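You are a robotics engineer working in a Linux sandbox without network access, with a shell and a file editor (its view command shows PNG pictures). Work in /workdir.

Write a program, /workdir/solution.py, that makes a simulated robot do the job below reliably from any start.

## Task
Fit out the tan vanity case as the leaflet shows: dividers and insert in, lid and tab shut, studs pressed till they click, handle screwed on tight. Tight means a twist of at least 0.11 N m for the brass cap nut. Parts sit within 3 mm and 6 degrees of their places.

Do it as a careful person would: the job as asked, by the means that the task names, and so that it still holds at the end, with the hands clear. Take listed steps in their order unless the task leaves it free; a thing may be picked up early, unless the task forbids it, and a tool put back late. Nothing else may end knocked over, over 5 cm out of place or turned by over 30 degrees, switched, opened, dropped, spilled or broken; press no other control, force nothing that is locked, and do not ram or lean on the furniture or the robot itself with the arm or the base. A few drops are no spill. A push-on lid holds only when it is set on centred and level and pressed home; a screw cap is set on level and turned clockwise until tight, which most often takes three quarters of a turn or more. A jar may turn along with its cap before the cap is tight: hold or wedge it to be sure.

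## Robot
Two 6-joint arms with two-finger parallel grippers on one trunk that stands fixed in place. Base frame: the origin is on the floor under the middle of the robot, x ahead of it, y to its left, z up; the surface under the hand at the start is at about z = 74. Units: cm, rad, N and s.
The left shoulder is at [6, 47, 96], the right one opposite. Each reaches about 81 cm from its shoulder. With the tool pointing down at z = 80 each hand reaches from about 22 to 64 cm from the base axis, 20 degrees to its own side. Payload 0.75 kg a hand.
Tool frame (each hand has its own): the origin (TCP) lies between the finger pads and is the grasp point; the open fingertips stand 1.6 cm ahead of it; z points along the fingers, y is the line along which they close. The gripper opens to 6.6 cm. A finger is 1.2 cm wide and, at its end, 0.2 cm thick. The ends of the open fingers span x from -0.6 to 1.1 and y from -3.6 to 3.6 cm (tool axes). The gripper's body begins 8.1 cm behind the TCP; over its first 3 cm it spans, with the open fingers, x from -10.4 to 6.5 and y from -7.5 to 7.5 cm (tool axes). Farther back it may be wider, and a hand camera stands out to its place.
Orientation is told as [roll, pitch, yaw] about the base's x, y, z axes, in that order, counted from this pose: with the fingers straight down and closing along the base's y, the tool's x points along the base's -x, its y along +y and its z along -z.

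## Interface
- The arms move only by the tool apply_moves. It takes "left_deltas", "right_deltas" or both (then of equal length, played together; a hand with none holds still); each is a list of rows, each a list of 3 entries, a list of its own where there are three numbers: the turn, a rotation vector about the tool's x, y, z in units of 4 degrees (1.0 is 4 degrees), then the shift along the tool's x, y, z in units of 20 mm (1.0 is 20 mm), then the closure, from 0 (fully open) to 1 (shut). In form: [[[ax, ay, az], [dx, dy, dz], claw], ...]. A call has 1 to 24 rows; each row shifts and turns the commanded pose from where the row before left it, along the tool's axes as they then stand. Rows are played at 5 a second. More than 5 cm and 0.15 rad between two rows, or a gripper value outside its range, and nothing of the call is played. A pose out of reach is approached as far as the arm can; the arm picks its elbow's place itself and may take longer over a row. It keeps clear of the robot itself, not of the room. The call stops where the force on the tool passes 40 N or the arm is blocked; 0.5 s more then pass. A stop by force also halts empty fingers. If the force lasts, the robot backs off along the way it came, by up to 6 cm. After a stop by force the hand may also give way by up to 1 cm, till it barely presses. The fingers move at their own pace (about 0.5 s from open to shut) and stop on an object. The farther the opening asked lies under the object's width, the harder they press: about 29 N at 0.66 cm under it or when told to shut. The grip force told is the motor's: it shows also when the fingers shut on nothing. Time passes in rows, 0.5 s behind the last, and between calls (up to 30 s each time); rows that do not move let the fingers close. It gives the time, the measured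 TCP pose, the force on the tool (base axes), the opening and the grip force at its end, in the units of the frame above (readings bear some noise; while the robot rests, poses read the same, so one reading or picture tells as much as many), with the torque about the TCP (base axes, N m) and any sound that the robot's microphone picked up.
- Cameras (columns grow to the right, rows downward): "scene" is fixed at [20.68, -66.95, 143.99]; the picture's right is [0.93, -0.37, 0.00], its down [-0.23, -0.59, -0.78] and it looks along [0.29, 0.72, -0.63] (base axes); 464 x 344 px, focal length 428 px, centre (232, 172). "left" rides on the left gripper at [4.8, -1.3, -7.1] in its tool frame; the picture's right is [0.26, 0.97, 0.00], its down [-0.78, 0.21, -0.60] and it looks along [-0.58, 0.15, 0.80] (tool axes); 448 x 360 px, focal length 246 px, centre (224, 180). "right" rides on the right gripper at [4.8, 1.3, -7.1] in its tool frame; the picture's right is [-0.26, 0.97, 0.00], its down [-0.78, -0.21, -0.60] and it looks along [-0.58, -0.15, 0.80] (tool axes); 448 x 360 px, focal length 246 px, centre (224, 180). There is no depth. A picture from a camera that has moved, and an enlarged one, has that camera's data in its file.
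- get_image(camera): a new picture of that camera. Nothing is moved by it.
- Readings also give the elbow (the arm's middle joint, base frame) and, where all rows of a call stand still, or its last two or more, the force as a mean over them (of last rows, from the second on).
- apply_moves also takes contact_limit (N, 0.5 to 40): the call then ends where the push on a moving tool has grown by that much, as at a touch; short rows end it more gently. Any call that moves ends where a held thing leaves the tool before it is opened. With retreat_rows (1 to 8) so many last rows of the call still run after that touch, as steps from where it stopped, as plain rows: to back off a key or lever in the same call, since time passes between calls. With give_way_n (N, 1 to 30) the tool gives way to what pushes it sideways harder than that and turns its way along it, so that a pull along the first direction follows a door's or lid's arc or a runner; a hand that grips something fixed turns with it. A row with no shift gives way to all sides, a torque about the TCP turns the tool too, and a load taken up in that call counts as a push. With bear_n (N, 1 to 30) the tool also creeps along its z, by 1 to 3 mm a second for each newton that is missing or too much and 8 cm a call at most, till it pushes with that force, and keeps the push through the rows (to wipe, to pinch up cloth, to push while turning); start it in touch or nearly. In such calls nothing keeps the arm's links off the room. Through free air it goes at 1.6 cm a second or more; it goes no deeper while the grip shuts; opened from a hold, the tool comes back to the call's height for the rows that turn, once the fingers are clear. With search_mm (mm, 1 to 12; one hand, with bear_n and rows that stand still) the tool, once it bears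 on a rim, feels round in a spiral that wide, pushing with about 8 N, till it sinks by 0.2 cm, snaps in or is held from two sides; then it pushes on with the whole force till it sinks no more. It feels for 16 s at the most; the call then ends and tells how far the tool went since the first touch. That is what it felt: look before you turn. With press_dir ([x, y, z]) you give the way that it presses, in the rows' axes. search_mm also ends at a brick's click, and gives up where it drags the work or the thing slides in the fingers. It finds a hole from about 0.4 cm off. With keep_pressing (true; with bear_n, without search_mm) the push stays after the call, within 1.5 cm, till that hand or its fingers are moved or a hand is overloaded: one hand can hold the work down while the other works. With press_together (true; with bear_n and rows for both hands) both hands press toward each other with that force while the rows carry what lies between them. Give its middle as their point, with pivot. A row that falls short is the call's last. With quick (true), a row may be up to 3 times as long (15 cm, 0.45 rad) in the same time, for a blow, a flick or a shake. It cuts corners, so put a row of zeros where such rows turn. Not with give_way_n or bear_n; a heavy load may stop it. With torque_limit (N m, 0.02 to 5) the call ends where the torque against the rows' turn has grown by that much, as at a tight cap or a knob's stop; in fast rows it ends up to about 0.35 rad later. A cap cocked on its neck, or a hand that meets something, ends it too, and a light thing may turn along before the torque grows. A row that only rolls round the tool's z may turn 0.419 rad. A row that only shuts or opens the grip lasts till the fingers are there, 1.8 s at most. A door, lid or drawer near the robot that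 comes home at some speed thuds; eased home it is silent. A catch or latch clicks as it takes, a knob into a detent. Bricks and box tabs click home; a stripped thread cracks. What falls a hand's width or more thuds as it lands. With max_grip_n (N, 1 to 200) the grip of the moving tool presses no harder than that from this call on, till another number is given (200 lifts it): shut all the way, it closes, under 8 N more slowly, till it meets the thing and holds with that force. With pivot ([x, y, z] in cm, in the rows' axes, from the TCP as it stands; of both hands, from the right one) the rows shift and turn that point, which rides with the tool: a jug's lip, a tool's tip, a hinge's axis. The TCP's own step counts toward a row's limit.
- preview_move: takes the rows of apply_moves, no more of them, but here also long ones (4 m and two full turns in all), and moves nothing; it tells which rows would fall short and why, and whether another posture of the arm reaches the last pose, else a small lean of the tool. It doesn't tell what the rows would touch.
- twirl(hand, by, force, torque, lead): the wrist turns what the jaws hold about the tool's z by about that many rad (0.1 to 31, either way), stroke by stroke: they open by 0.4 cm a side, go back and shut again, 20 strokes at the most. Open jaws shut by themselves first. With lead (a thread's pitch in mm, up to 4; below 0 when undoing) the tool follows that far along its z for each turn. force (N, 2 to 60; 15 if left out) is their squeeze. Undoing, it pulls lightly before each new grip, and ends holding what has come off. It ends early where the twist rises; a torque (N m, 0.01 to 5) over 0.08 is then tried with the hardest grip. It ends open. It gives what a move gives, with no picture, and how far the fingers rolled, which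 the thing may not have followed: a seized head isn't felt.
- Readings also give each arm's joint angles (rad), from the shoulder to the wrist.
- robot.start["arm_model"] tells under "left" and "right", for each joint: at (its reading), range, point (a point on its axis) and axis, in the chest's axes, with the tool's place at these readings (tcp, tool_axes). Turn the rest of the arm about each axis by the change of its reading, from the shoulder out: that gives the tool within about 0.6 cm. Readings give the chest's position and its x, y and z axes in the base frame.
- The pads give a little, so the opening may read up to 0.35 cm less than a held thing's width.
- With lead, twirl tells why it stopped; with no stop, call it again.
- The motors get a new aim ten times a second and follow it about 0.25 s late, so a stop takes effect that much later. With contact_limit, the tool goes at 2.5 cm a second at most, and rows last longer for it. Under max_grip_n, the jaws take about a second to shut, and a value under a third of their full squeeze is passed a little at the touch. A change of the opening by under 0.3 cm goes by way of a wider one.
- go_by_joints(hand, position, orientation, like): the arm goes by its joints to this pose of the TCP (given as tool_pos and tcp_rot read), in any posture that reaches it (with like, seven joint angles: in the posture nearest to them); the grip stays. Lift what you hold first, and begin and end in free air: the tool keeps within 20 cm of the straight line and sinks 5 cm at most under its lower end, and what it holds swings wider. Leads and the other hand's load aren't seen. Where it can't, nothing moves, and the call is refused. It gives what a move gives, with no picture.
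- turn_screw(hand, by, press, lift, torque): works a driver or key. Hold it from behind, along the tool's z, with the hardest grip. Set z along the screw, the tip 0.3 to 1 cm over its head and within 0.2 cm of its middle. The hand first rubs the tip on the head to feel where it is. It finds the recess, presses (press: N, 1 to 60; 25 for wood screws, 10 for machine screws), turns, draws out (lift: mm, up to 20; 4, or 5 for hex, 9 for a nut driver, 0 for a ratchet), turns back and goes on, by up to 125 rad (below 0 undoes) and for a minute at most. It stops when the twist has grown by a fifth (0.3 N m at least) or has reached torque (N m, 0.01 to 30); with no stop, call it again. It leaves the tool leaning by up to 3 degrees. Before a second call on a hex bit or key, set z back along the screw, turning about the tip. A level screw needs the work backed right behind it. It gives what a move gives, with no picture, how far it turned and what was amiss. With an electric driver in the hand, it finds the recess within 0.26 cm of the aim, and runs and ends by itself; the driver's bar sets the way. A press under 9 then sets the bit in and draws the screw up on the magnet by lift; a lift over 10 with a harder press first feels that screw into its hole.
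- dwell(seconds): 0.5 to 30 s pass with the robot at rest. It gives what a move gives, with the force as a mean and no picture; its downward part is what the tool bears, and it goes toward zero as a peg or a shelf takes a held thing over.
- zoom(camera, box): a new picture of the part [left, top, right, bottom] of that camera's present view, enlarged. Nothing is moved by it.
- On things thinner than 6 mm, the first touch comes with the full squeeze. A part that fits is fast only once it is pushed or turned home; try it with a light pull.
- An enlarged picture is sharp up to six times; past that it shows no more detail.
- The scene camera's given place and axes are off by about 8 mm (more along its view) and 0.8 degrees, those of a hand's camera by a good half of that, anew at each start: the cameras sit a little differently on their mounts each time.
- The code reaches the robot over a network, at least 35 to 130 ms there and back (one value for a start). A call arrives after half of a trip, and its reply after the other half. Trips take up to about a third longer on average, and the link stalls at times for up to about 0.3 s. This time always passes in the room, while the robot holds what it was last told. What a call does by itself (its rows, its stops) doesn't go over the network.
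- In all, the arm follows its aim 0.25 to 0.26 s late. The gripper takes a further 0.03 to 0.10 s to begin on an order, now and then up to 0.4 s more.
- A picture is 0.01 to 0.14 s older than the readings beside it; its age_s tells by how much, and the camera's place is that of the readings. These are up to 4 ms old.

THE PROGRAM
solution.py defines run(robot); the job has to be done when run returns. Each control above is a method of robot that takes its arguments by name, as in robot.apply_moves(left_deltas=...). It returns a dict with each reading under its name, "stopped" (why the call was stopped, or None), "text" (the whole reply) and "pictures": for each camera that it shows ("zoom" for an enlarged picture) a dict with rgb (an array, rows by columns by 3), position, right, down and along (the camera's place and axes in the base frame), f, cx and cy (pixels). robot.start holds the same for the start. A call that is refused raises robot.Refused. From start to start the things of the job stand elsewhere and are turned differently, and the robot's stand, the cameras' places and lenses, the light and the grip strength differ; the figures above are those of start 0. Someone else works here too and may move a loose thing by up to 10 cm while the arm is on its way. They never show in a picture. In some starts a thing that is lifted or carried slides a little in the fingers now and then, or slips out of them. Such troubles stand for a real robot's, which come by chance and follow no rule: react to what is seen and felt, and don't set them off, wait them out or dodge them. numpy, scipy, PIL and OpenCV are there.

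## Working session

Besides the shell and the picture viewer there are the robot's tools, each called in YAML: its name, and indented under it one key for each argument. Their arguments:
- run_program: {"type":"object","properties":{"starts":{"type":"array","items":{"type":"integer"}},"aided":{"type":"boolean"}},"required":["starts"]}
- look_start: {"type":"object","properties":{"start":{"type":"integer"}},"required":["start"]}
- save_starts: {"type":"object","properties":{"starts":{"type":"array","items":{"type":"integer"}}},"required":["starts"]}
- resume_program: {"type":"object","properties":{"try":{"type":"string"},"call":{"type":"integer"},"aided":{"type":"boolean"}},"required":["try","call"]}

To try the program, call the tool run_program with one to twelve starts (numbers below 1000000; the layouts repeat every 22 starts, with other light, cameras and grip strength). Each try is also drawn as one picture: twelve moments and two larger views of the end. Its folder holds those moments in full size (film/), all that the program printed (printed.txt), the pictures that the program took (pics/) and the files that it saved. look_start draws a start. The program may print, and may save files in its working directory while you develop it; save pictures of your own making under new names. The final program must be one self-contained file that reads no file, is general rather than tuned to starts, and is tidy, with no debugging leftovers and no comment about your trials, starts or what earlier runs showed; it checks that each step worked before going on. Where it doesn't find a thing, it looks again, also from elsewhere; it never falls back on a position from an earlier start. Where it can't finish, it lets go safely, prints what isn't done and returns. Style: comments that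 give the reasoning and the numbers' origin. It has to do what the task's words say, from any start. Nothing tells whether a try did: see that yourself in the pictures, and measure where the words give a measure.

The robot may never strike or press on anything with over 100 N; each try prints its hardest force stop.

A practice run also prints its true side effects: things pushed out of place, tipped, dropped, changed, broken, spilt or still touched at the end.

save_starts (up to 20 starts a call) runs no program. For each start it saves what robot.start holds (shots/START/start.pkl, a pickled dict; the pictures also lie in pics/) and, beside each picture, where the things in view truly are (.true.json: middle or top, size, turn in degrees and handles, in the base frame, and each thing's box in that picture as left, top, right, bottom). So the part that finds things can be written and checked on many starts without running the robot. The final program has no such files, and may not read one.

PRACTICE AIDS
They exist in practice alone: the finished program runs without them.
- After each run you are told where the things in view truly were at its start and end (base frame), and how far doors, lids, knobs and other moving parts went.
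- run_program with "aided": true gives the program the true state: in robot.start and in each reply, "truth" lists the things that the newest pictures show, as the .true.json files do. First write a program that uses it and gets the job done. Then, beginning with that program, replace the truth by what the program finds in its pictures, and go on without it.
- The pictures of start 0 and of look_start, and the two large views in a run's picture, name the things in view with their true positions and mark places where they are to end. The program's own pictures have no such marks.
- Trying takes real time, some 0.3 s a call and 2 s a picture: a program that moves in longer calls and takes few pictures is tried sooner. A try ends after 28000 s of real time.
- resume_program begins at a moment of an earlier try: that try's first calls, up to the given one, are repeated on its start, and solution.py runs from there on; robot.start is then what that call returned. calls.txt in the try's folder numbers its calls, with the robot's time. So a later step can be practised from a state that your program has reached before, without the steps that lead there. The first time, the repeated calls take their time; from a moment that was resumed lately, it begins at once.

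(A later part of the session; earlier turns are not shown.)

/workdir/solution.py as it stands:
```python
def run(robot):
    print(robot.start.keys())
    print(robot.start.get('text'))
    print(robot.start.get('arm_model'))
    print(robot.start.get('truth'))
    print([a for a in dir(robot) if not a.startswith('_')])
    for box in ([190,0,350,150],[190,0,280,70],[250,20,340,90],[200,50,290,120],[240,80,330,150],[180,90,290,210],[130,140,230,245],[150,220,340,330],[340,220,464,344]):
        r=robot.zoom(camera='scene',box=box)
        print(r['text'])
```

View /workdir/tmp/m.png

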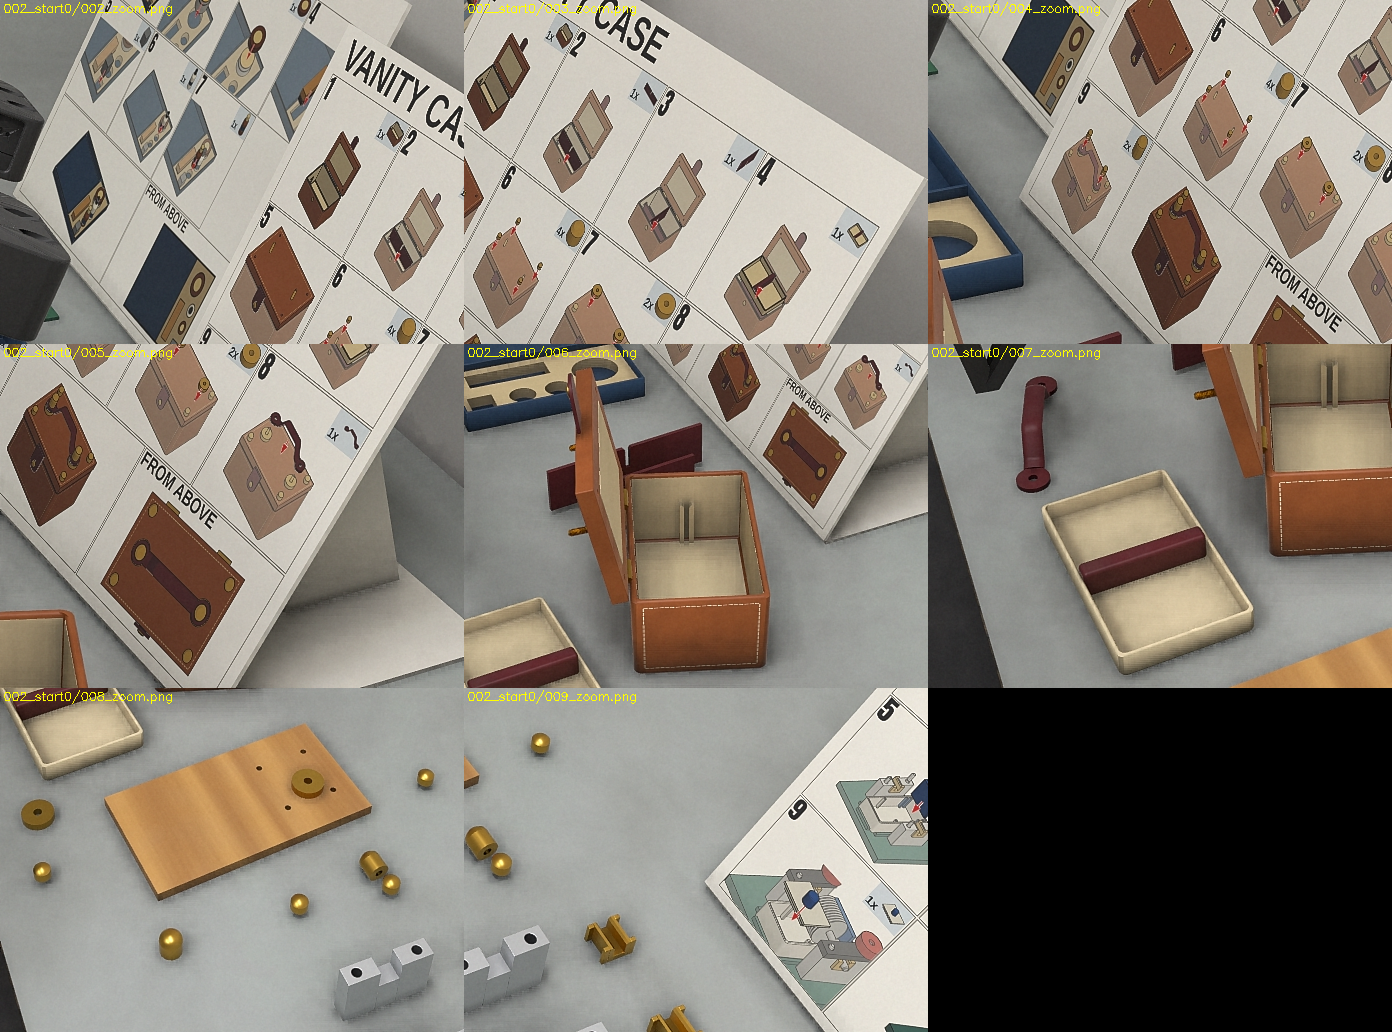

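View /workdir/tmp/m2.png

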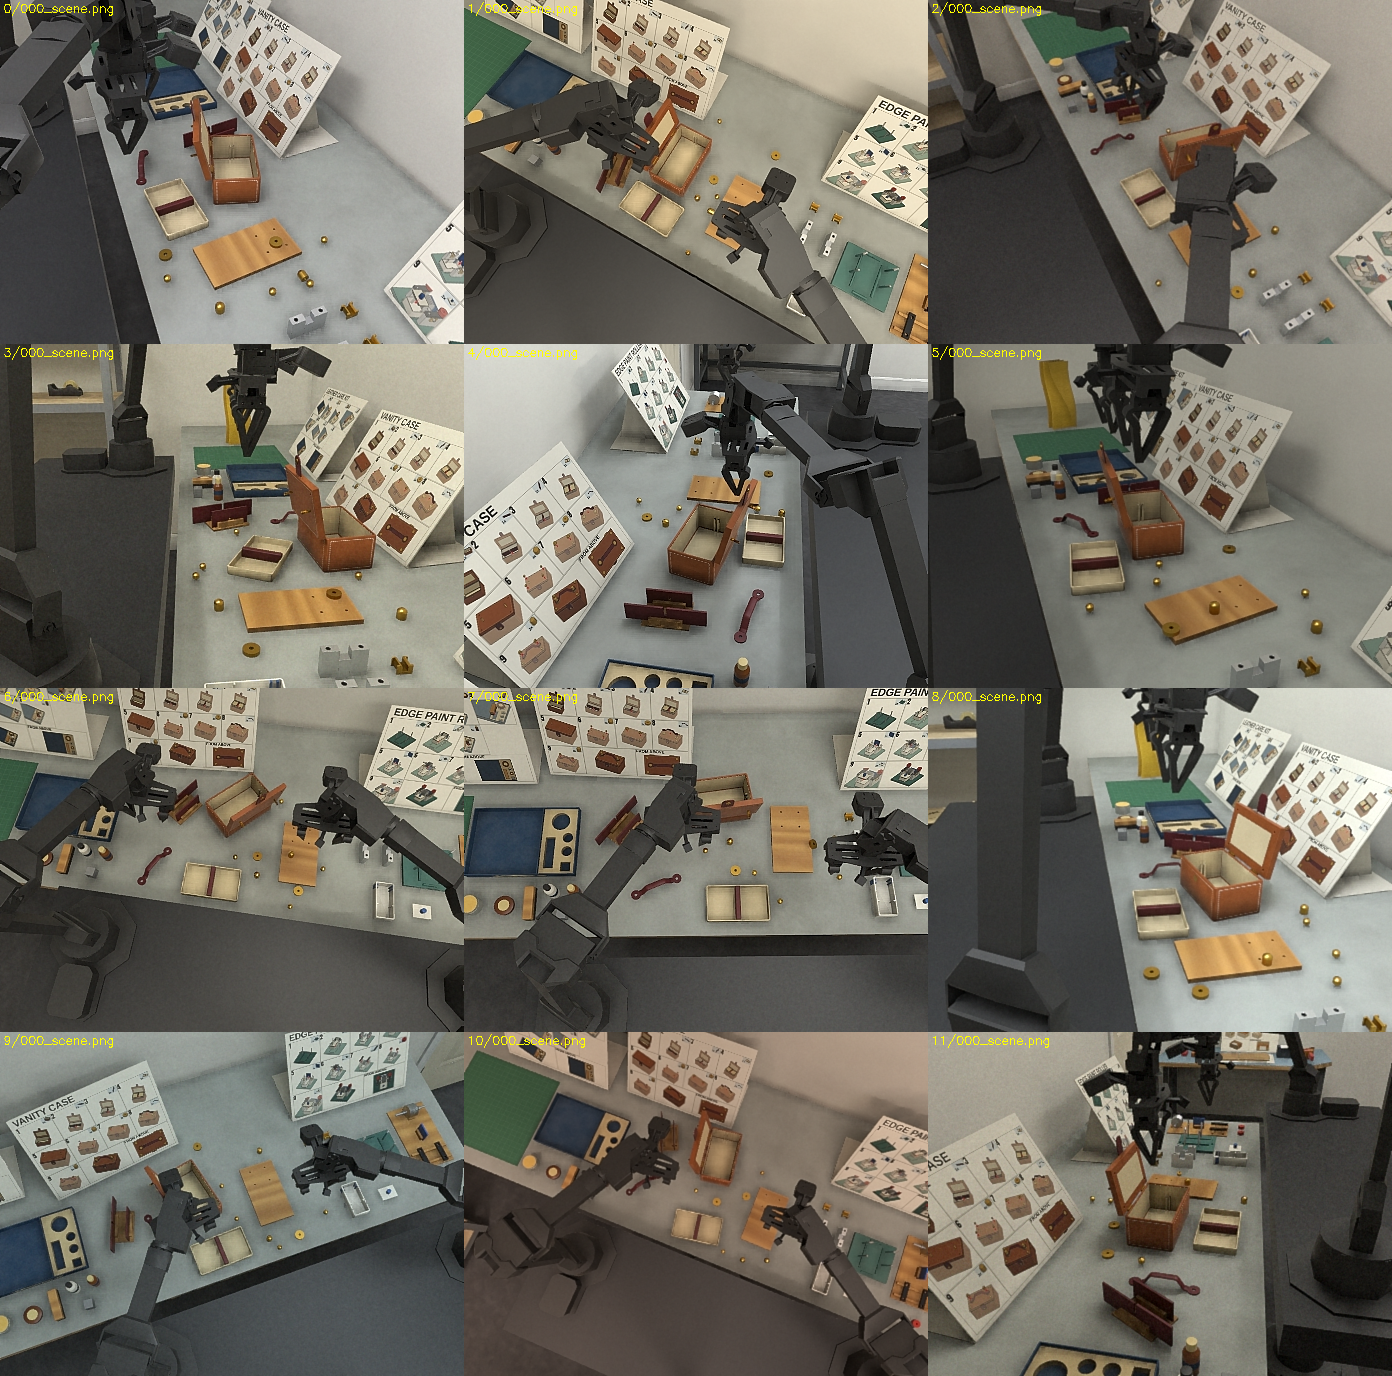

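```bash
cd /workdir; cat > tools/lay.py <<'E'
import json,pickle,sys,glob
import numpy as np
for s in sys.argv[1:]:
    st=pickle.load(open(f'shots/{s}/start.pkl','rb'))
    th={}
    for c in('scene','left','right'):
        for t in json.load(open(f'shots/{s}/pics/000_{c}.true.json'))['things']:
            th[(t['name'],tuple(t['centre']))]=t
    p=st['pictures']
    print('==',s,'chest',st['chest position'],'scene',p['scene']['position'],p['scene']['f'],p['scene']['rgb'].shape,'fL',p['left']['f'],p['right']['f'],p['left']['rgb'].shape,'L',st['left_tool_pos'],'R',st['right_tool_pos'], st['arm_model']['left']['point'][1])
    o=[]
    for k,t in sorted(th.items()):
        n=t['name'].split()[-1][:6]
        if n=='divide': n=t['name'][:5]
        o.append(f"{n}{t['centre']} y{t.get('yaw','')}" + (f" T{t['tilt']}" if t.get('tilt') else '')+(f" now{t['now']}" if 'now' in t else ''))
    print('; '.join(o).replace(', ',','))
E
python3 tools/lay.py 0 1 2 3 4 5 6 7 8 9 10 11; pip list 2>/dev/null; which gcc g++ cc
```

```text
== 0 chest [-0.0, 0.02, 96.0] scene [ 20.68 -66.95 143.99] 427.6 (344, 464, 3) fL 246.3 246.3 (360, 448, 3) L [33.25, 11.74, 102.87] R [26.07, -12.42, 108.34] [6.0, 47.0, 0.0]
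nut[35.8,-24.2,75.0] y75.0; nut[53.4,-23.4,74.9] y177.0 T87; stud[28.5,-14.4,74.8] y-176.0; stud[46.2,-24.7,74.8] y-14.0; stud[53.8,-25.8,74.8] y-50.0; stud[62.2,-17.1,74.8] y111.0; collar[29.8,-8.1,74.3] y56.0; collar[52.2,-14.2,75.3] y59.0; tab[43.4,12.3,94.7] y now85.0; insert[35.5,4.2,75.3] y95.0; stand[53.1,25.7,75.0] y-81.0; handle[32.0,23.1,75.5] y-106.0; long [52.7,27.9,76.8] y9.0; short[53.4,23.5,76.8] y9.0; case[52.2,9.4,77.9] y72.0; lid[45.1,11.7,87.1] y now102.0
== 1 chest [-0.01, -0.0, 96.0] scene [ 12.24  -6.27 178.08] 362.5 (344, 464, 3) fL 246.3 246.3 (360, 448, 3) L [29.7, 19.17, 110.19] R [27.19, -9.59, 107.18] [6.0, 47.0, 0.0]
nut[36.8,2.5,74.9] y-6.0 T87; nut[38.4,7.7,75.0] y-131.0; stud[43.1,-17.9,74.8] y-157.0; stud[64.0,13.7,74.8] y123.0; collar[45.9,6.2,74.3] y-87.0; collar[62.1,-6.8,74.3] y107.0; tab[45.5,26.2,94.7] y now85.0; insert[29.2,17.8,75.3] y-93.0; board[40.5,-4.5,74.5] y-90.0; handle[47.7,36.1,75.5] y106.0; long [34.1,35.4,76.8] y12.0; cheek[43.5,-23.5,76.3] y-90.0; short[35.0,31.1,76.8] y12.0; case[45.5,17.0,77.9] y0.0; lid[45.5,24.5,87.1] y now102.0; trough[28.7,-29.5,75.5] y-90.0
== 2 chest [0.0, 0.0, 96.01] scene [ 11.33 -35.66 156.07] 374.1 (344, 464, 3) fL 246.3 246.3 (360, 448, 3) L [35.93, 21.26, 103.79] R [33.97, -9.28, 97.29] [6.0, 47.0, 0.0]
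nut[47.7,-12.1,75.0] y6.0; nut[59.4,-5.4,75.0] y-53.0; stud[27.4,-4.3,74.8] y60.0; stud[52.6,37.7,74.8] y116.0; collar[35.6,-10.8,74.3] y-170.0; collar[42.1,-14.1,74.3] y0.0; tab[52.3,15.2,94.7] y now85.0; insert[36.3,17.7,75.3] y-87.0; board[45.5,0.5,74.5] y-90.0; handle[35.5,41.1,75.5] y-176.0; long [46.6,52.6,76.8] y-12.0; cheek[48.5,-18.5,76.3] y-90.0; short[45.7,48.3,76.8] y-12.0; case[53.7,24.3,77.9] y171.0; lid[52.6,16.9,87.1] y now102.0; trough[33.7,-24.5,75.5] y-90.0
== 3 chest [0.02, 0.0, 96.0] scene [ 22.53 -84.28 119.4 ] 454.1 (344, 464, 3) fL 246.3 246.3 (360, 448, 3) L [33.24, 11.86, 102.78] R [31.13, -16.68, 104.7] [6.0, 47.0, 0.0]
nut[26.9,-15.2,75.0] y175.0; nut[58.3,-20.9,75.0] y167.0; stud[23.0,-4.4,74.8] y-76.0; stud[24.6,-0.5,74.8] y128.0; stud[33.4,16.6,74.8] y-19.0; stud[55.5,-7.3,74.8] y81.0; collar[31.1,-27.5,74.3] y-152.0; collar[48.2,-14.2,75.3] y-15.0; tab[44.8,4.5,94.7] y now85.0; insert[37.5,2.6,75.3] y-117.0; stand[31.5,24.3,75.0] y-71.0; handle[50.4,23.7,75.5] y-4.0; long [30.8,26.4,76.8] y19.0; short[32.2,22.2,76.8] y19.0; case[54.0,5.3,77.9] y95.0; lid[46.5,4.6,87.1] y now102.0
== 4 chest [-0.02, -0.01, 96.03] scene [ 31.33  76.52 147.87] 436.4 (344, 464, 3) fL 246.3 246.3 (360, 448, 3) L [35.12, 2.0, 97.14] R [41.12, -34.41, 103.51] [6.0, 47.0, 0.0]
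nut[24.3,-16.1,75.0] y20.0; nut[54.0,-7.4,75.0] y-47.0; stud[37.4,-13.8,74.8] y-72.0; stud[51.7,-13.8,74.8] y-150.0; collar[28.5,-35.0,74.3] y-88.0; collar[59.5,-9.4,74.3] y157.0; tab[33.4,3.6,94.7] y now85.0; insert[28.4,-5.0,75.3] y-90.0; stand[47.2,20.6,75.0] y-88.0; board[40.5,-24.5,74.5] y-90.0; handle[30.3,18.1,75.5] y-104.0; long [47.1,22.8,76.8] y2.0; cheek[43.5,-43.5,76.3] y-90.0; short[47.3,18.4,76.8] y2.0; case[42.4,1.6,77.9] y77.0; lid[35.1,3.3,87.1] y now102.0
== 5 chest [-0.01, -0.01, 95.99] scene [ 13.49 -70.23 122.71] 472.6 (344, 464, 3) fL 246.3 246.3 (360, 448, 3) L [37.04, 19.27, 101.13] R [32.5, -13.68, 105.75] [6.0, 47.0, 0.0]
nut[45.6,-12.4,76.0] y-23.0; nut[59.3,-21.5,75.0] y-102.0; stud[26.4,-3.8,74.8] y-98.0; stud[39.9,-0.3,74.8] y6.0; stud[42.5,5.5,74.8] y170.0; stud[63.3,-13.0,74.8] y66.0; collar[36.9,-14.5,75.3] y-136.0; collar[58.9,6.9,74.3] y-120.0; tab[35.7,19.1,94.7] y now85.0; insert[30.6,9.2,75.3] y-100.0; stand[47.2,37.2,75.0] y-88.0; handle[30.7,29.3,75.5] y-60.0; long [47.1,39.4,76.8] y2.0; short[47.3,35.0,76.8] y2.0; case[44.9,18.1,77.9] y84.0; lid[37.4,19.0,87.1] y now102.0
== 6 chest [-0.0, -0.01, 96.01] scene [ -2.44  10.88 176.54] 354.4 (344, 464, 3) fL 246.3 246.3 (360, 448, 3) L [34.35, 35.6, 99.98] R [34.78, -5.57, 99.93] [6.0, 47.0, 0.0]
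nut[31.4,7.6,75.0] y-169.0; nut[39.1,-1.9,76.0] y139.0; stud[36.2,14.8,74.8] y170.0; stud[36.3,-11.8,74.8] y149.0; stud[57.5,2.8,74.8] y106.0; collar[28.5,-5.1,74.3] y65.0; collar[37.6,8.1,74.3] y-26.0; bottle[30.8,53.3,77.3] y-90.0; tab[45.7,9.5,94.7] y now85.0; insert[27.2,20.6,75.3] y-90.0; board[40.5,-4.5,74.5] y-90.0; handle[30.0,38.5,75.5] y152.0; long [52.1,35.5,76.8] y-35.0; short[49.5,31.9,76.8] y-35.0; case[52.3,15.9,77.9] y134.0; lid[47.0,10.7,87.1] y now102.0
== 7 chest [-0.01, 0.0, 96.0] scene [  8.95  21.33 184.53] 413.5 (344, 464, 3) fL 246.3 246.3 (360, 448, 3) L [41.21, 23.25, 100.29] R [33.65, -10.57, 102.14] [6.0, 47.0, 0.0]
nut[50.2,11.1,75.0] y-139.0; nut[50.7,-18.4,75.0] y101.0; stud[32.9,-1.8,74.8] y-122.0; stud[39.5,-18.5,74.8] y-111.0; stud[40.9,4.7,74.8] y-86.0; stud[47.6,18.1,74.8] y145.0; collar[41.7,9.8,74.3] y4.0; collar[49.1,-12.2,75.1] y-69.0 T38; tab[52.4,13.1,94.7] y now85.0; insert[32.4,9.7,75.3] y-90.0; handle[37.4,31.6,75.5] y-68.0; long [56.2,43.0,76.8] y-38.0; cheek[48.5,-23.5,76.3] y-90.0; short[53.5,39.5,76.8] y-38.0; case[61.5,14.4,77.9] y98.0; lid[54.1,13.3,87.1] y now102.0
== 8 chest [-0.0, 0.0, 96.0] scene [ 13.48 -76.72 123.93] 455.9 (344, 464, 3) fL 246.3 246.3 (360, 448, 3) L [27.35, 9.41, 108.46] R [26.81, -10.76, 106.42] [6.0, 47.0, 0.0]
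nut[42.7,-17.5,76.0] y-10.0; nut[57.6,-1.7,75.0] y11.0; stud[52.2,-23.9,74.8] y-9.0; stud[55.7,-6.3,74.8] y158.0; stud[55.9,-17.0,74.8] y-154.0; collar[23.0,-15.8,74.3] y174.0; collar[29.8,-21.9,74.3] y-21.0; tab[50.8,9.3,94.7] y now85.0; insert[27.5,2.4,75.3] y-94.0; board[38.5,-13.6,74.5] y-90.0; handle[33.3,21.4,75.5] y0.0; long [42.9,33.7,76.8] y-27.0; cheek[43.5,-33.5,76.3] y-90.0; short[41.0,29.8,76.8] y-27.0; case[41.7,7.8,77.9] y-81.0; lid[49.1,9.0,87.1] y now102.0
== 9 chest [0.01, -0.0, 96.0] scene [ -0.73  30.17 214.  ] 472.6 (344, 464, 3) fL 246.3 246.3 (360, 448, 3) L [31.18, 27.81, 107.01] R [34.46, -7.16, 101.28] [6.0, 47.0, 0.0]
nut[30.9,5.1,75.0] y-108.0; nut[59.7,-2.6,75.0] y-148.0; stud[33.1,-14.6,74.8] y-102.0; stud[40.3,12.3,74.8] y49.0; collar[29.0,-4.2,74.3] y164.0; collar[68.1,16.0,74.3] y144.0; tab[49.1,32.0,94.7] y now85.0; insert[32.1,20.1,75.3] y-87.0; board[45.5,0.5,74.5] y-90.0; handle[43.9,36.6,75.5] y-165.0; long [50.3,48.4,76.8] y-17.0; cheek[48.5,-18.5,76.3] y-90.0; short[49.1,44.2,76.8] y-17.0; case[51.2,23.0,77.9] y13.0; lid[49.5,30.3,87.1] y now102.0; trough[33.7,-24.5,75.5] y-90.0
== 10 chest [0.02, -0.01, 96.01] scene [ 19.38  13.01 188.13] 321.9 (344, 464, 3) fL 246.3 246.3 (360, 448, 3) L [35.54, 32.32, 101.99] R [34.65, -5.9, 97.25] [6.0, 47.0, 0.0]
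stud[40.6,21.9,74.8] y-164.0; stud[42.9,-19.0,74.8] y8.0; stud[55.6,2.2,74.8] y-175.0; collar[39.6,13.5,74.3] y-179.0; collar[45.4,4.4,74.3] y155.0; tab[53.0,27.1,94.7] y now85.0; insert[28.5,16.5,75.3] y-80.0; board[40.5,-4.5,74.5] y-90.0; handle[35.9,40.4,75.5] y-37.0; long [54.5,40.9,76.8] y23.0; cheek[43.5,-30.5,76.3] y-90.0; cheek[43.5,-23.5,76.3] y-90.0; short[56.2,36.9,76.8] y23.0; case[54.3,18.0,77.9] y8.0; lid[53.3,25.4,87.1] y now102.0; trough[28.7,-29.5,75.5] y-90.0
== 11 chest [-0.01, -0.01, 95.99] scene [ 27.14 108.99 129.91] 419.1 (344, 464, 3) fL 246.3 246.3 (360, 448, 3) L [41.4, 39.37, 101.16] R [35.2, -2.33, 100.05] [6.0, 47.0, 0.0]
nut[23.7,6.8,75.0] y-138.0; nut[39.9,0.4,76.0] y87.0; stud[43.4,-6.9,74.8] y-13.0 T163; stud[44.6,38.1,74.8] y88.0; collar[52.6,36.4,74.3] y148.0; collar[54.8,24.6,74.3] y-155.0; tab[52.8,22.8,94.7] y now85.0; insert[29.4,23.1,75.3] y-92.0; stand[40.5,53.3,75.0] y-121.0; board[41.7,1.2,74.5] y-94.0; handle[38.6,44.4,75.5] y-3.0; long [41.6,55.2,76.8] y-31.0; cheek[43.5,-13.5,76.3] y-90.0; short[39.3,51.4,76.8] y-31.0; case[43.6,23.5,77.9] y-94.0; lid[51.0,23.0,87.1] y now102.0which: no gcc in (/usr/local/sbin:/usr/local/bin:/usr/sbin:/usr/bin:/sbin:/bin)
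which: no g++ in (/usr/local/sbin:/usr/local/bin:/usr/sbin:/usr/bin:/sbin:/bin)
which: no cc in (/usr/local/sbin:/usr/local/bin:/usr/sbin:/usr/bin:/sbin:/bin)
```

View /workdir/tmp/m.png

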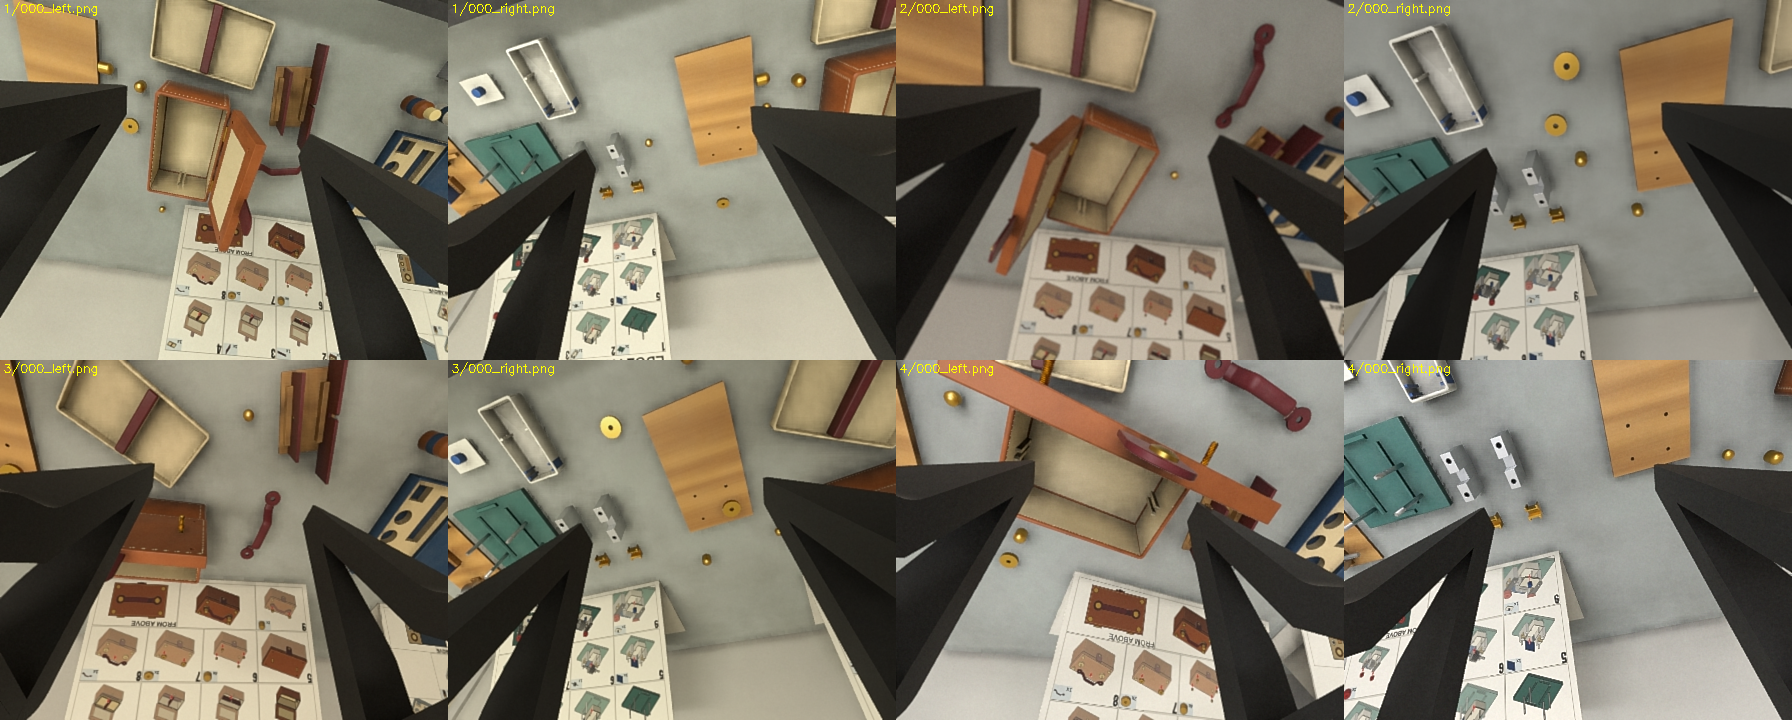

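```bash
cd /workdir; cat > solution.py <<'E'
import time, numpy as np
def run(robot):
    def mv(rows,**k):
        t=time.time()
        r=robot.apply_moves(left_deltas=rows,**k)
        print('%.2f'%(time.time()-t), r['time'], r['left_tool_pos'], r['left_tcp_rot'], r['left_force'], r['left_opening'], r['left_joint angles'], list(r['pictures'].keys()))
        return r
    Z=[[0,0,0],[0,0,0],0]
    r=mv([Z]); print(r['text']); print({k:v for k,v in r.items() if k not in('pictures','truth','text')})
    r=mv([[[0,0,0],[0,0,-1],0]]*2)
    r=mv([Z])
    r=mv([[[0,-1,0],[-0.5,-0.25,0],0]]*4)
    for i in range(6): mv([[[0,0,0],[0.05,0,0],0]])
    for i in range(6): mv([[[0,0,0],[-0.05,0,0],0]])
    for i in range(6): mv([[[0,0,0],[0,0.05,0],0]])
    for i in range(6): mv([[[0,0,0],[0,-0.05,0],0]])
    for i in range(6): mv([[[0,0,0],[0,0,0.1],0]])
    for i in range(6): mv([[[0,0,0],[0,0,-0.1],0]])
    t=time.time()
    r=robot.get_image(camera='left'); print(time.time()-t, r.keys(), r['text'])
    for x in (90,170,250):
        for y in (130,190,250):
            t=time.time()
            r=robot.zoom(camera='left',box=[x,y,x+90,y+72]); print(time.time()-t)
    print(r.keys(), {k:v for k,v in r['pictures']['zoom'].items() if k!='rgb'})
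    r=robot.preview_move(left_deltas=[[[0,0,0],[-20,0,0],0]]); print(r)
E
```

```text
(no output)
```

run_program:
  starts: [3]

```text
start 3: the program ran to its end; ended at 32 s after 51 calls; force stops 0; side effects: none; picture: runs/003_start3/film.png
truly, at the start (base frame, cm): tan vanity case middle [54.0, 5.3, 77.9], turned 95.0 degrees; long divider middle [30.8, 26.4, 76.8], turned 19.0 degrees; short divider middle [32.2, 22.2, 76.8], turned 19.0 degrees; cream jewellery insert middle [37.5, 2.6, 75.3], turned -117.0 degrees; leather handle middle [50.4, 23.7, 75.5], turned -4.0 degrees; brass handle collar middle [48.2, -14.2, 75.3], turned -15.0 degrees; brass handle collar middle [31.1, -27.5, 74.3], turned -152.0 degrees; brass cap nut middle [26.9, -15.2, 75.0], turned 175.0 degrees; brass cap nut middle [58.3, -20.9, 75.0], turned 167.0 degrees; brass corner stud middle [24.6, -0.5, 74.8], turned 128.0 degrees; brass corner stud middle [23.0, -4.4, 74.8], turned -76.0 degrees; brass corner stud middle [33.4, 16.6, 74.8], turned -19.0 degrees; brass corner stud middle [55.5, -7.3, 74.8], turned 81.0 degrees; closing tab middle [44.8, 4.5, 94.7], turned to 85.0 degrees (shut 0.0, open 100.0); vanity case lid middle [46.5, 4.6, 87.1], turned to 102.0 degrees (shut 0.0, open 102.0); divider stand middle [31.5, 24.3, 75.0], turned -71.0 degrees
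truly, at the end (base frame, cm): tan vanity case middle [54.0, 5.3, 77.9], turned 95.0 degrees; long divider middle [30.8, 26.4, 76.8], turned 19.0 degrees; short divider middle [32.2, 22.2, 76.8], turned 19.0 degrees; cream jewellery insert middle [37.5, 2.6, 75.3], turned -117.0 degrees; leather handle middle [50.4, 23.7, 75.5], turned -4.0 degrees; brass handle collar middle [48.2, -14.2, 75.3], turned -15.0 degrees; brass handle collar middle [31.1, -27.5, 74.3], turned -152.0 degrees; brass cap nut middle [26.9, -15.2, 75.0], turned 175.0 degrees; brass cap nut middle [58.3, -20.9, 75.0], turned 167.0 degrees; brass corner stud middle [24.6, -0.5, 74.8], turned 128.0 degrees; brass corner stud middle [23.0, -4.4, 74.8], turned -76.0 degrees; brass corner stud middle [55.5, -7.3, 74.8], turned 81.0 degrees; closing tab middle [44.8, 4.5, 94.7], turned to 85.0 degrees (shut 0.0, open 100.0); vanity case lid middle [46.5, 4.6, 87.1], turned to 102.0 degrees (shut 0.0, open 102.0); fittings board middle [40.9, -16.9, 74.5], turned -88.0 degrees; roller cheek middle [43.5, -33.5, 76.3], turned -90.0 degrees
truly, parts that move: closing tab turns from 0 (shut) to 100 (open) degrees: 85 at the start, 85 to 85 on the way, 85 at the end; vanity case lid turns from 0 (shut) to 102 (open) degrees: 102 at the start, 102 to 102 on the way, 102 at the end
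6, -0.225, 1.569, 0.942] []
0.50 22.9 [37.25, 9.97, 107.16] [0.014, -0.266, -0.005] [-3.5, 5.5, -2.0] 6.61 [0.962, 0.346, 0.0, 1.086, -0.225, 1.569, 0.942] []
0.57 23.6 [37.29, 9.9, 107.17] [0.011, -0.269, -0.003] [-0.6, 1.7, 1.6] 6.61 [0.962, 0.346, 0.0, 1.084, -0.225, 1.564, 0.944] []
0.50 24.4 [37.36, 9.77, 107.11] [0.007, -0.27, -0.002] [-0.2, 1.1, 2.8] 6.61 [0.962, 0.347, 0.0, 1.086, -0.225, 1.559, 0.946] []
0.62 25.1 [37.38, 9.75, 106.86] [0.007, -0.27, -0.003] [1.0, -1.9, 3.7] 6.61 [0.962, 0.347, 0.0, 1.093, -0.225, 1.55, 0.946] []
0.50 25.9 [37.4, 9.72, 106.59] [0.009, -0.271, -0.005] [2.1, -1.0, 3.7] 6.61 [0.962, 0.347, 0.0, 1.101, -0.225, 1.543, 0.946] []
0.52 26.7 [37.41, 9.73, 106.35] [0.009, -0.271, -0.007] [1.6, -3.0, 3.1] 6.61 [0.962, 0.347, 0.0, 1.108, -0.225, 1.536, 0.946] []
0.96 27.4 [37.41, 9.73, 106.34] [0.011, -0.271, -0.007] [-1.2, 2.3, -1.2] 6.61 [0.962, 0.347, 0.0, 1.11, -0.225, 1.536, 0.946] []
0.61 28.2 [37.38, 9.76, 106.33] [0.012, -0.269, -0.007] [-0.5, 0.8, -0.5] 6.61 [0.962, 0.347, 0.0, 1.11, -0.225, 1.538, 0.946] []
0.76 29.0 [37.32, 9.84, 106.4] [0.016, -0.265, -0.007] [-3.2, 3.6, -3.1] 6.61 [0.962, 0.347, 0.0, 1.107, -0.225, 1.545, 0.946] []
0.53 29.8 [37.31, 9.86, 106.47] [0.016, -0.265, -0.007] [-4.1, 5.2, -3.8] 6.61 [0.962, 0.347, 0.0, 1.105, -0.225, 1.548, 0.946] []
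0.52 30.5 [37.29, 9.87, 106.62] [0.015, -0.265, -0.005] [-3.2, 4.1, -4.3] 6.61 [0.962, 0.347, 0.0, 1.1, -0.225, 1.553, 0.946] []
0.61 31.3 [37.28, 9.9, 106.88] [0.015, -0.265, -0.004] [-4.4, 6.4, -3.5] 6.61 [0.962, 0.347, 0.0, 1.091, -0.225, 1.562, 0.946] []
0.8353562355041504 dict_keys(['stopped', 'text', 'taken', 'pictures']) taken
0.4559953212738037
0.40624213218688965
0.40783190727233887
0.45537424087524414
0.44094157218933105
0.3639817237854004
0.4046921730041504
0.5727486610412598
0.36139631271362305
dict_keys(['stopped', 'text', '4.98 times; it has an f, cx and cy of its own', 'pictures']) {'position': array([ 30.73,   8.53, 112.42]), 'right': array([-0.2483,  0.9673, -0.0525]), 'down': array([0.592 , 0.1944, 0.7822]), 'along': array([ 0.7667,  0.1631, -0.6209]), 'f': 1226.2, 'cx': -129.4, 'cy': -347.6, 'age_s': 0.05}
{'stopped': None, 'text': 'left hand would fall short: row 1 (row 1: the arm is stretched; short by 31.2 cm and 0.0 rad; no clear posture reaches the last pose from here)', 'left hand would fall short': 'row 1 (row 1: the arm is stretched; short by 31.2 cm and 0.0 rad; no clear posture reaches the last pose from here)', 'pictures': {}}
```

```bash
cd /workdir; d=$(ls -d runs/* | tail -1); cat $d/printed.txt; ls $d/pics | head -50
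```

```text
0.75 0.8 [33.31, 11.78, 102.76] [0.01, 0.007, -0.004] [1.9, -4.0, 2.3] 6.61 [0.911, 0.309, 0.0, 1.262, -0.002, 1.583, 0.908] []
time: 0.8
left_tool_pos: [33.31, 11.78, 102.76]
left_tcp_rot: [0.01, 0.007, -0.004]
left_force: [1.9, -4.0, 2.3]
left_mean force: [1.52, -2.03, 1.22]
left_torque: [0.08, 0.12, 0.03]
left_opening: 6.61
left_finger_force: 0.0
left_joint angles: [0.911, 0.309, 0.0, 1.262, -0.002, 1.583, 0.908]
left_elbow: [15.1, 35.32, 122.81]
right_tool_pos: [31.12, -16.67, 104.7]
right_tcp_rot: [-0.007, 0.009, 0.004]
right_force: [-0.2, -0.6, -1.3]
right_mean force: [0.0, -0.11, -0.56]
right_torque: [-0.01, -0.08, -0.01]
right_opening: 6.61
right_finger_force: 0.0
right_joint angles: [0.878, 0.124, 0.0, 1.459, 0.003, 1.571, 0.873]
right_elbow: [12.11, -39.59, 124.99]
left joints allow a turn about the tool's z of: [3.84, -2.094]
chest position: [0.02, 0.0, 96.0]
chest axes: [[1.0, 0.0, 0.0], [0.0, 1.0, 0.0], [0.0, 0.0, 1.0]]
{'stopped': None, 'time': 0.8, 'left_tool_pos': [33.31, 11.78, 102.76], 'left_tcp_rot': [0.01, 0.007, -0.004], 'left_force': [1.9, -4.0, 2.3], 'left_mean force': [1.52, -2.03, 1.22], 'left_torque': [0.08, 0.12, 0.03], 'left_opening': 6.61, 'left_finger_force': 0.0, 'left_joint angles': [0.911, 0.309, 0.0, 1.262, -0.002, 1.583, 0.908], 'left_elbow': [15.1, 35.32, 122.81], 'right_tool_pos': [31.12, -16.67, 104.7], 'right_tcp_rot': [-0.007, 0.009, 0.004], 'right_force': [-0.2, -0.6, -1.3], 'right_mean force': [0.0, -0.11, -0.56], 'right_torque': [-0.01, -0.08, -0.01], 'right_opening': 6.61, 'right_finger_force': 0.0, 'right_joint angles': [0.878, 0.124, 0.0, 1.459, 0.003, 1.571, 0.873], 'right_elbow': [12.11, -39.59, 124.99], "left joints allow a turn about the tool's z of": [3.84, -2.094], 'chest position': [0.02, 0.0, 96.0], 'chest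 axes': [[1.0, 0.0, 0.0], [0.0, 1.0, 0.0], [0.0, 0.0, 1.0]]}
0.76 1.7 [33.09, 11.99, 106.75] [0.01, 0.007, -0.004] [-4.8, 4.4, -4.6] 6.61 [0.913, 0.309, 0.0, 1.131, -0.002, 1.716, 0.908] []
0.54 2.5 [33.08, 12.02, 106.83] [0.012, 0.007, -0.004] [-3.9, 5.4, -2.8] 6.61 [0.913, 0.309, 0.0, 1.127, -0.002, 1.719, 0.908] []
1.14 3.8 [37.16, 10.18, 107.22] [0.016, -0.26, -0.004] [-4.2, 7.0, -3.8] 6.61 [0.96, 0.34, 0.0, 1.087, -0.22, 1.574, 0.941] []
0.62 4.6 [37.15, 10.08, 107.24] [0.016, -0.263, -0.003] [-2.8, 3.8, -1.1] 6.61 [0.962, 0.342, 0.0, 1.087, -0.223, 1.573, 0.944] []
0.52 5.3 [37.11, 9.96, 107.25] [0.012, -0.265, -0.003] [0.9, -0.2, 1.8] 6.61 [0.963, 0.342, 0.0, 1.086, -0.223, 1.569, 0.946] []
1.00 6.1 [37.03, 9.88, 107.25] [0.011, -0.265, -0.003] [2.7, -2.8, 2.8] 6.61 [0.967, 0.342, 0.0, 1.086, -0.223, 1.569, 0.948] []
0.59 6.8 [36.96, 9.78, 107.16] [0.01, -0.267, -0.004] [1.9, -3.4, 3.1] 6.61 [0.969, 0.342, 0.0, 1.089, -0.223, 1.566, 0.951] []
0.61 7.6 [36.97, 9.78, 107.0] [0.012, -0.265, -0.004] [2.7, -3.6, 3.6] 6.61 [0.969, 0.342, 0.0, 1.094, -0.223, 1.562, 0.953] []
0.65 8.4 [36.81, 9.75, 106.89] [0.014, -0.264, -0.003] [3.2, -5.3, 3.0] 6.61 [0.972, 0.342, 0.0, 1.098, -0.223, 1.562, 0.955] []
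0.52 9.1 [36.78, 9.74, 106.87] [0.014, -0.264, -0.005] [3.6, -5.4, 3.1] 6.61 [0.972, 0.342, 0.0, 1.098, -0.225, 1.562, 0.955] []
0.61 9.9 [36.78, 9.74, 106.87] [0.014, -0.264, -0.005] [-0.9, 0.9, -0.8] 6.61 [0.972, 0.342, 0.0, 1.098, -0.225, 1.562, 0.955] []
0.48 10.6 [36.76, 9.77, 106.91] [0.016, -0.264, -0.007] [-4.7, 5.8, -4.4] 6.61 [0.972, 0.342, 0.0, 1.098, -0.225, 1.564, 0.953] []
0.97 11.4 [36.77, 9.77, 106.93] [0.016, -0.263, -0.005] [-3.2, 4.7, -4.4] 6.61 [0.972, 0.342, 0.0, 1.096, -0.225, 1.564, 0.953] []
0.63 12.1 [36.82, 9.73, 107.06] [0.012, -0.265, -0.005] [-3.8, 7.6, -4.1] 6.61 [0.972, 0.342, 0.0, 1.093, -0.225, 1.566, 0.953] []
0.62 12.9 [37.05, 9.76, 107.18] [0.012, -0.267, -0.006] [-6.6, 7.7, -5.1] 6.61 [0.969, 0.346, 0.0, 1.084, -0.225, 1.567, 0.948] []
0.56 13.7 [37.12, 9.82, 107.21] [0.012, -0.267, -0.006] [-5.2, 6.6, -3.4] 6.61 [0.965, 0.346, 0.0, 1.084, -0.225, 1.569, 0.946] []
0.63 14.4 [37.15, 9.83, 107.22] [0.012, -0.267, -0.006] [-2.7, 2.5, -2.5] 6.61 [0.965, 0.346, 0.0, 1.082, -0.225, 1.569, 0.946] []
0.58 15.2 [37.16, 9.84, 107.22] [0.012, -0.267, -0.004] [1.2, -3.3, 2.9] 6.61 [0.965, 0.346, 0.0, 1.082, -0.225, 1.569, 0.946] []
0.61 15.9 [37.2, 9.94, 107.09] [0.015, -0.265, -0.003] [2.9, -5.8, 4.5] 6.61 [0.963, 0.346, 0.0, 1.086, -0.225, 1.567, 0.944] []
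1.18 16.7 [37.27, 10.06, 106.84] [0.019, -0.264, -0.005] [3.8, -7.3, 3.4] 6.61 [0.96, 0.346, 0.0, 1.094, -0.225, 1.564, 0.942] []
0.74 17.6 [37.29, 10.14, 106.75] [0.021, -0.262, -0.005] [4.3, -7.6, 2.8] 6.61 [0.96, 0.346, 0.0, 1.098, -0.225, 1.564, 0.942] []
0.54 18.3 [37.31, 10.17, 106.74] [0.021, -0.262, -0.005] [1.5, -0.9, -0.5] 6.61 [0.958, 0.346, 0.0, 1.098, -0.225, 1.562, 0.942] []
0.61 19.1 [37.31, 10.17, 106.75] [0.021, -0.262, -0.005] [-1.1, 2.8, -2.9] 6.61 [0.958, 0.346, 0.0, 1.098, -0.225, 1.562, 0.942] []
0.68 19.8 [37.31, 10.16, 106.83] [0.021, -0.262, -0.005] [-2.8, 4.0, -4.2] 6.61 [0.958, 0.344, 0.0, 1.096, -0.225, 1.566, 0.942] []
0.64 20.6 [37.32, 10.14, 106.92] [0.019, -0.264, -0.004] [-4.1, 5.5, -4.6] 6.61 [0.958, 0.344, 0.0, 1.093, -0.225, 1.566, 0.942] []
0.63 21.4 [37.21, 10.04, 107.01] [0.018, -0.263, -0.005] [-4.0, 6.7, -4.6] 6.61 [0.962, 0.346, 0.0, 1.091, -0.225, 1.567, 0.944] []
1.18 22.1 [37.24, 9.98, 107.15] [0.014, -0.266, -0.005] [-3.7, 6.0, -4.8] 6.61 [0.962, 0.346, 0.0, 1.086, -0.225, 1.569, 0.942] []
0.50 22.9 [37.25, 9.97, 107.16] [0.014, -0.266, -0.005] [-3.5, 5.5, -2.0] 6.61 [0.962, 0.346, 0.0, 1.086, -0.225, 1.569, 0.942] []
0.57 23.6 [37.29, 9.9, 107.17] [0.011, -0.269, -0.003] [-0.6, 1.7, 1.6] 6.61 [0.962, 0.346, 0.0, 1.084, -0.225, 1.564, 0.944] []
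0.50 24.4 [37.36, 9.77, 107.11] [0.007, -0.27, -0.002] [-0.2, 1.1, 2.8] 6.61 [0.962, 0.347, 0.0, 1.086, -0.225, 1.559, 0.946] []
0.62 25.1 [37.38, 9.75, 106.86] [0.007, -0.27, -0.003] [1.0, -1.9, 3.7] 6.61 [0.962, 0.347, 0.0, 1.093, -0.225, 1.55, 0.946] []
0.50 25.9 [37.4, 9.72, 106.59] [0.009, -0.271, -0.005] [2.1, -1.0, 3.7] 6.61 [0.962, 0.347, 0.0, 1.101, -0.225, 1.543, 0.946] []
0.52 26.7 [37.41, 9.73, 106.35] [0.009, -0.271, -0.007] [1.6, -3.0, 3.1] 6.61 [0.962, 0.347, 0.0, 1.108, -0.225, 1.536, 0.946] []
0.96 27.4 [37.41, 9.73, 106.34] [0.011, -0.271, -0.007] [-1.2, 2.3, -1.2] 6.61 [0.962, 0.347, 0.0, 1.11, -0.225, 1.536, 0.946] []
0.61 28.2 [37.38, 9.76, 106.33] [0.012, -0.269, -0.007] [-0.5, 0.8, -0.5] 6.61 [0.962, 0.347, 0.0, 1.11, -0.225, 1.538, 0.946] []
0.76 29.0 [37.32, 9.84, 106.4] [0.016, -0.265, -0.007] [-3.2, 3.6, -3.1] 6.61 [0.962, 0.347, 0.0, 1.107, -0.225, 1.545, 0.946] []
0.53 29.8 [37.31, 9.86, 106.47] [0.016, -0.265, -0.007] [-4.1, 5.2, -3.8] 6.61 [0.962, 0.347, 0.0, 1.105, -0.225, 1.548, 0.946] []
0.52 30.5 [37.29, 9.87, 106.62] [0.015, -0.265, -0.005] [-3.2, 4.1, -4.3] 6.61 [0.962, 0.347, 0.0, 1.1, -0.225, 1.553, 0.946] []
0.61 31.3 [37.28, 9.9, 106.88] [0.015, -0.265, -0.004] [-4.4, 6.4, -3.5] 6.61 [0.962, 0.347, 0.0, 1.091, -0.225, 1.562, 0.946] []
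0.8353562355041504 dict_keys(['stopped', 'text', 'taken', 'pictures']) taken
0.4559953212738037
0.40624213218688965
0.40783190727233887
0.45537424087524414
0.44094157218933105
0.3639817237854004
0.4046921730041504
0.5727486610412598
0.36139631271362305
dict_keys(['stopped', 'text', '4.98 times; it has an f, cx and cy of its own', 'pictures']) {'position': array([ 30.73,   8.53, 112.42]), 'right': array([-0.2483,  0.9673, -0.0525]), 'down': array([0.592 , 0.1944, 0.7822]), 'along': array([ 0.7667,  0.1631, -0.6209]), 'f': 1226.2, 'cx': -129.4, 'cy': -347.6, 'age_s': 0.05}
{'stopped': None, 'text': 'left hand would fall short: row 1 (row 1: the arm is stretched; short by 31.2 cm and 0.0 rad; no clear posture reaches the last pose from here)', 'left hand would fall short': 'row 1 (row 1: the arm is stretched; short by 31.2 cm and 0.0 rad; no clear posture reaches the last pose from here)', 'pictures': {}}
000_left.json
000_left.png
000_right.json
000_right.png
000_scene.json
000_scene.png
046_left.json
046_left.png
047_zoom.json
047_zoom.png
048_zoom.json
048_zoom.png
049_zoom.json
049_zoom.png
050_zoom.json
050_zoom.png
051_zoom.json
051_zoom.png
052_zoom.json
052_zoom.png
053_zoom.json
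053_zoom.png
055_zoom.json
055_zoom.png
056_zoom.json
056_zoom.png
```

```bash
cd /workdir; python3 - <<'E'
import cv2,json,glob,numpy as np
M=np.zeros((1000,1300,3),np.uint8)
for f in sorted(glob.glob('runs/003_start3/pics/*zoom.png')):
    j=json.load(open(f[:-3]+'json')); im=cv2.imread(f)
    x=int(round(667.1-j['cx'])); y=int(round(250-j['cy']))
    x=max(x,0);y=max(y,0)
    M[y:y+360,x:x+448]=im
cv2.imwrite('tmp/m.png',cv2.resize(M[::-1,::-1],None,fx=1.2,fy=1.2,interpolation=cv2.INTER_CUBIC))
E
```

```text
(no output)
```

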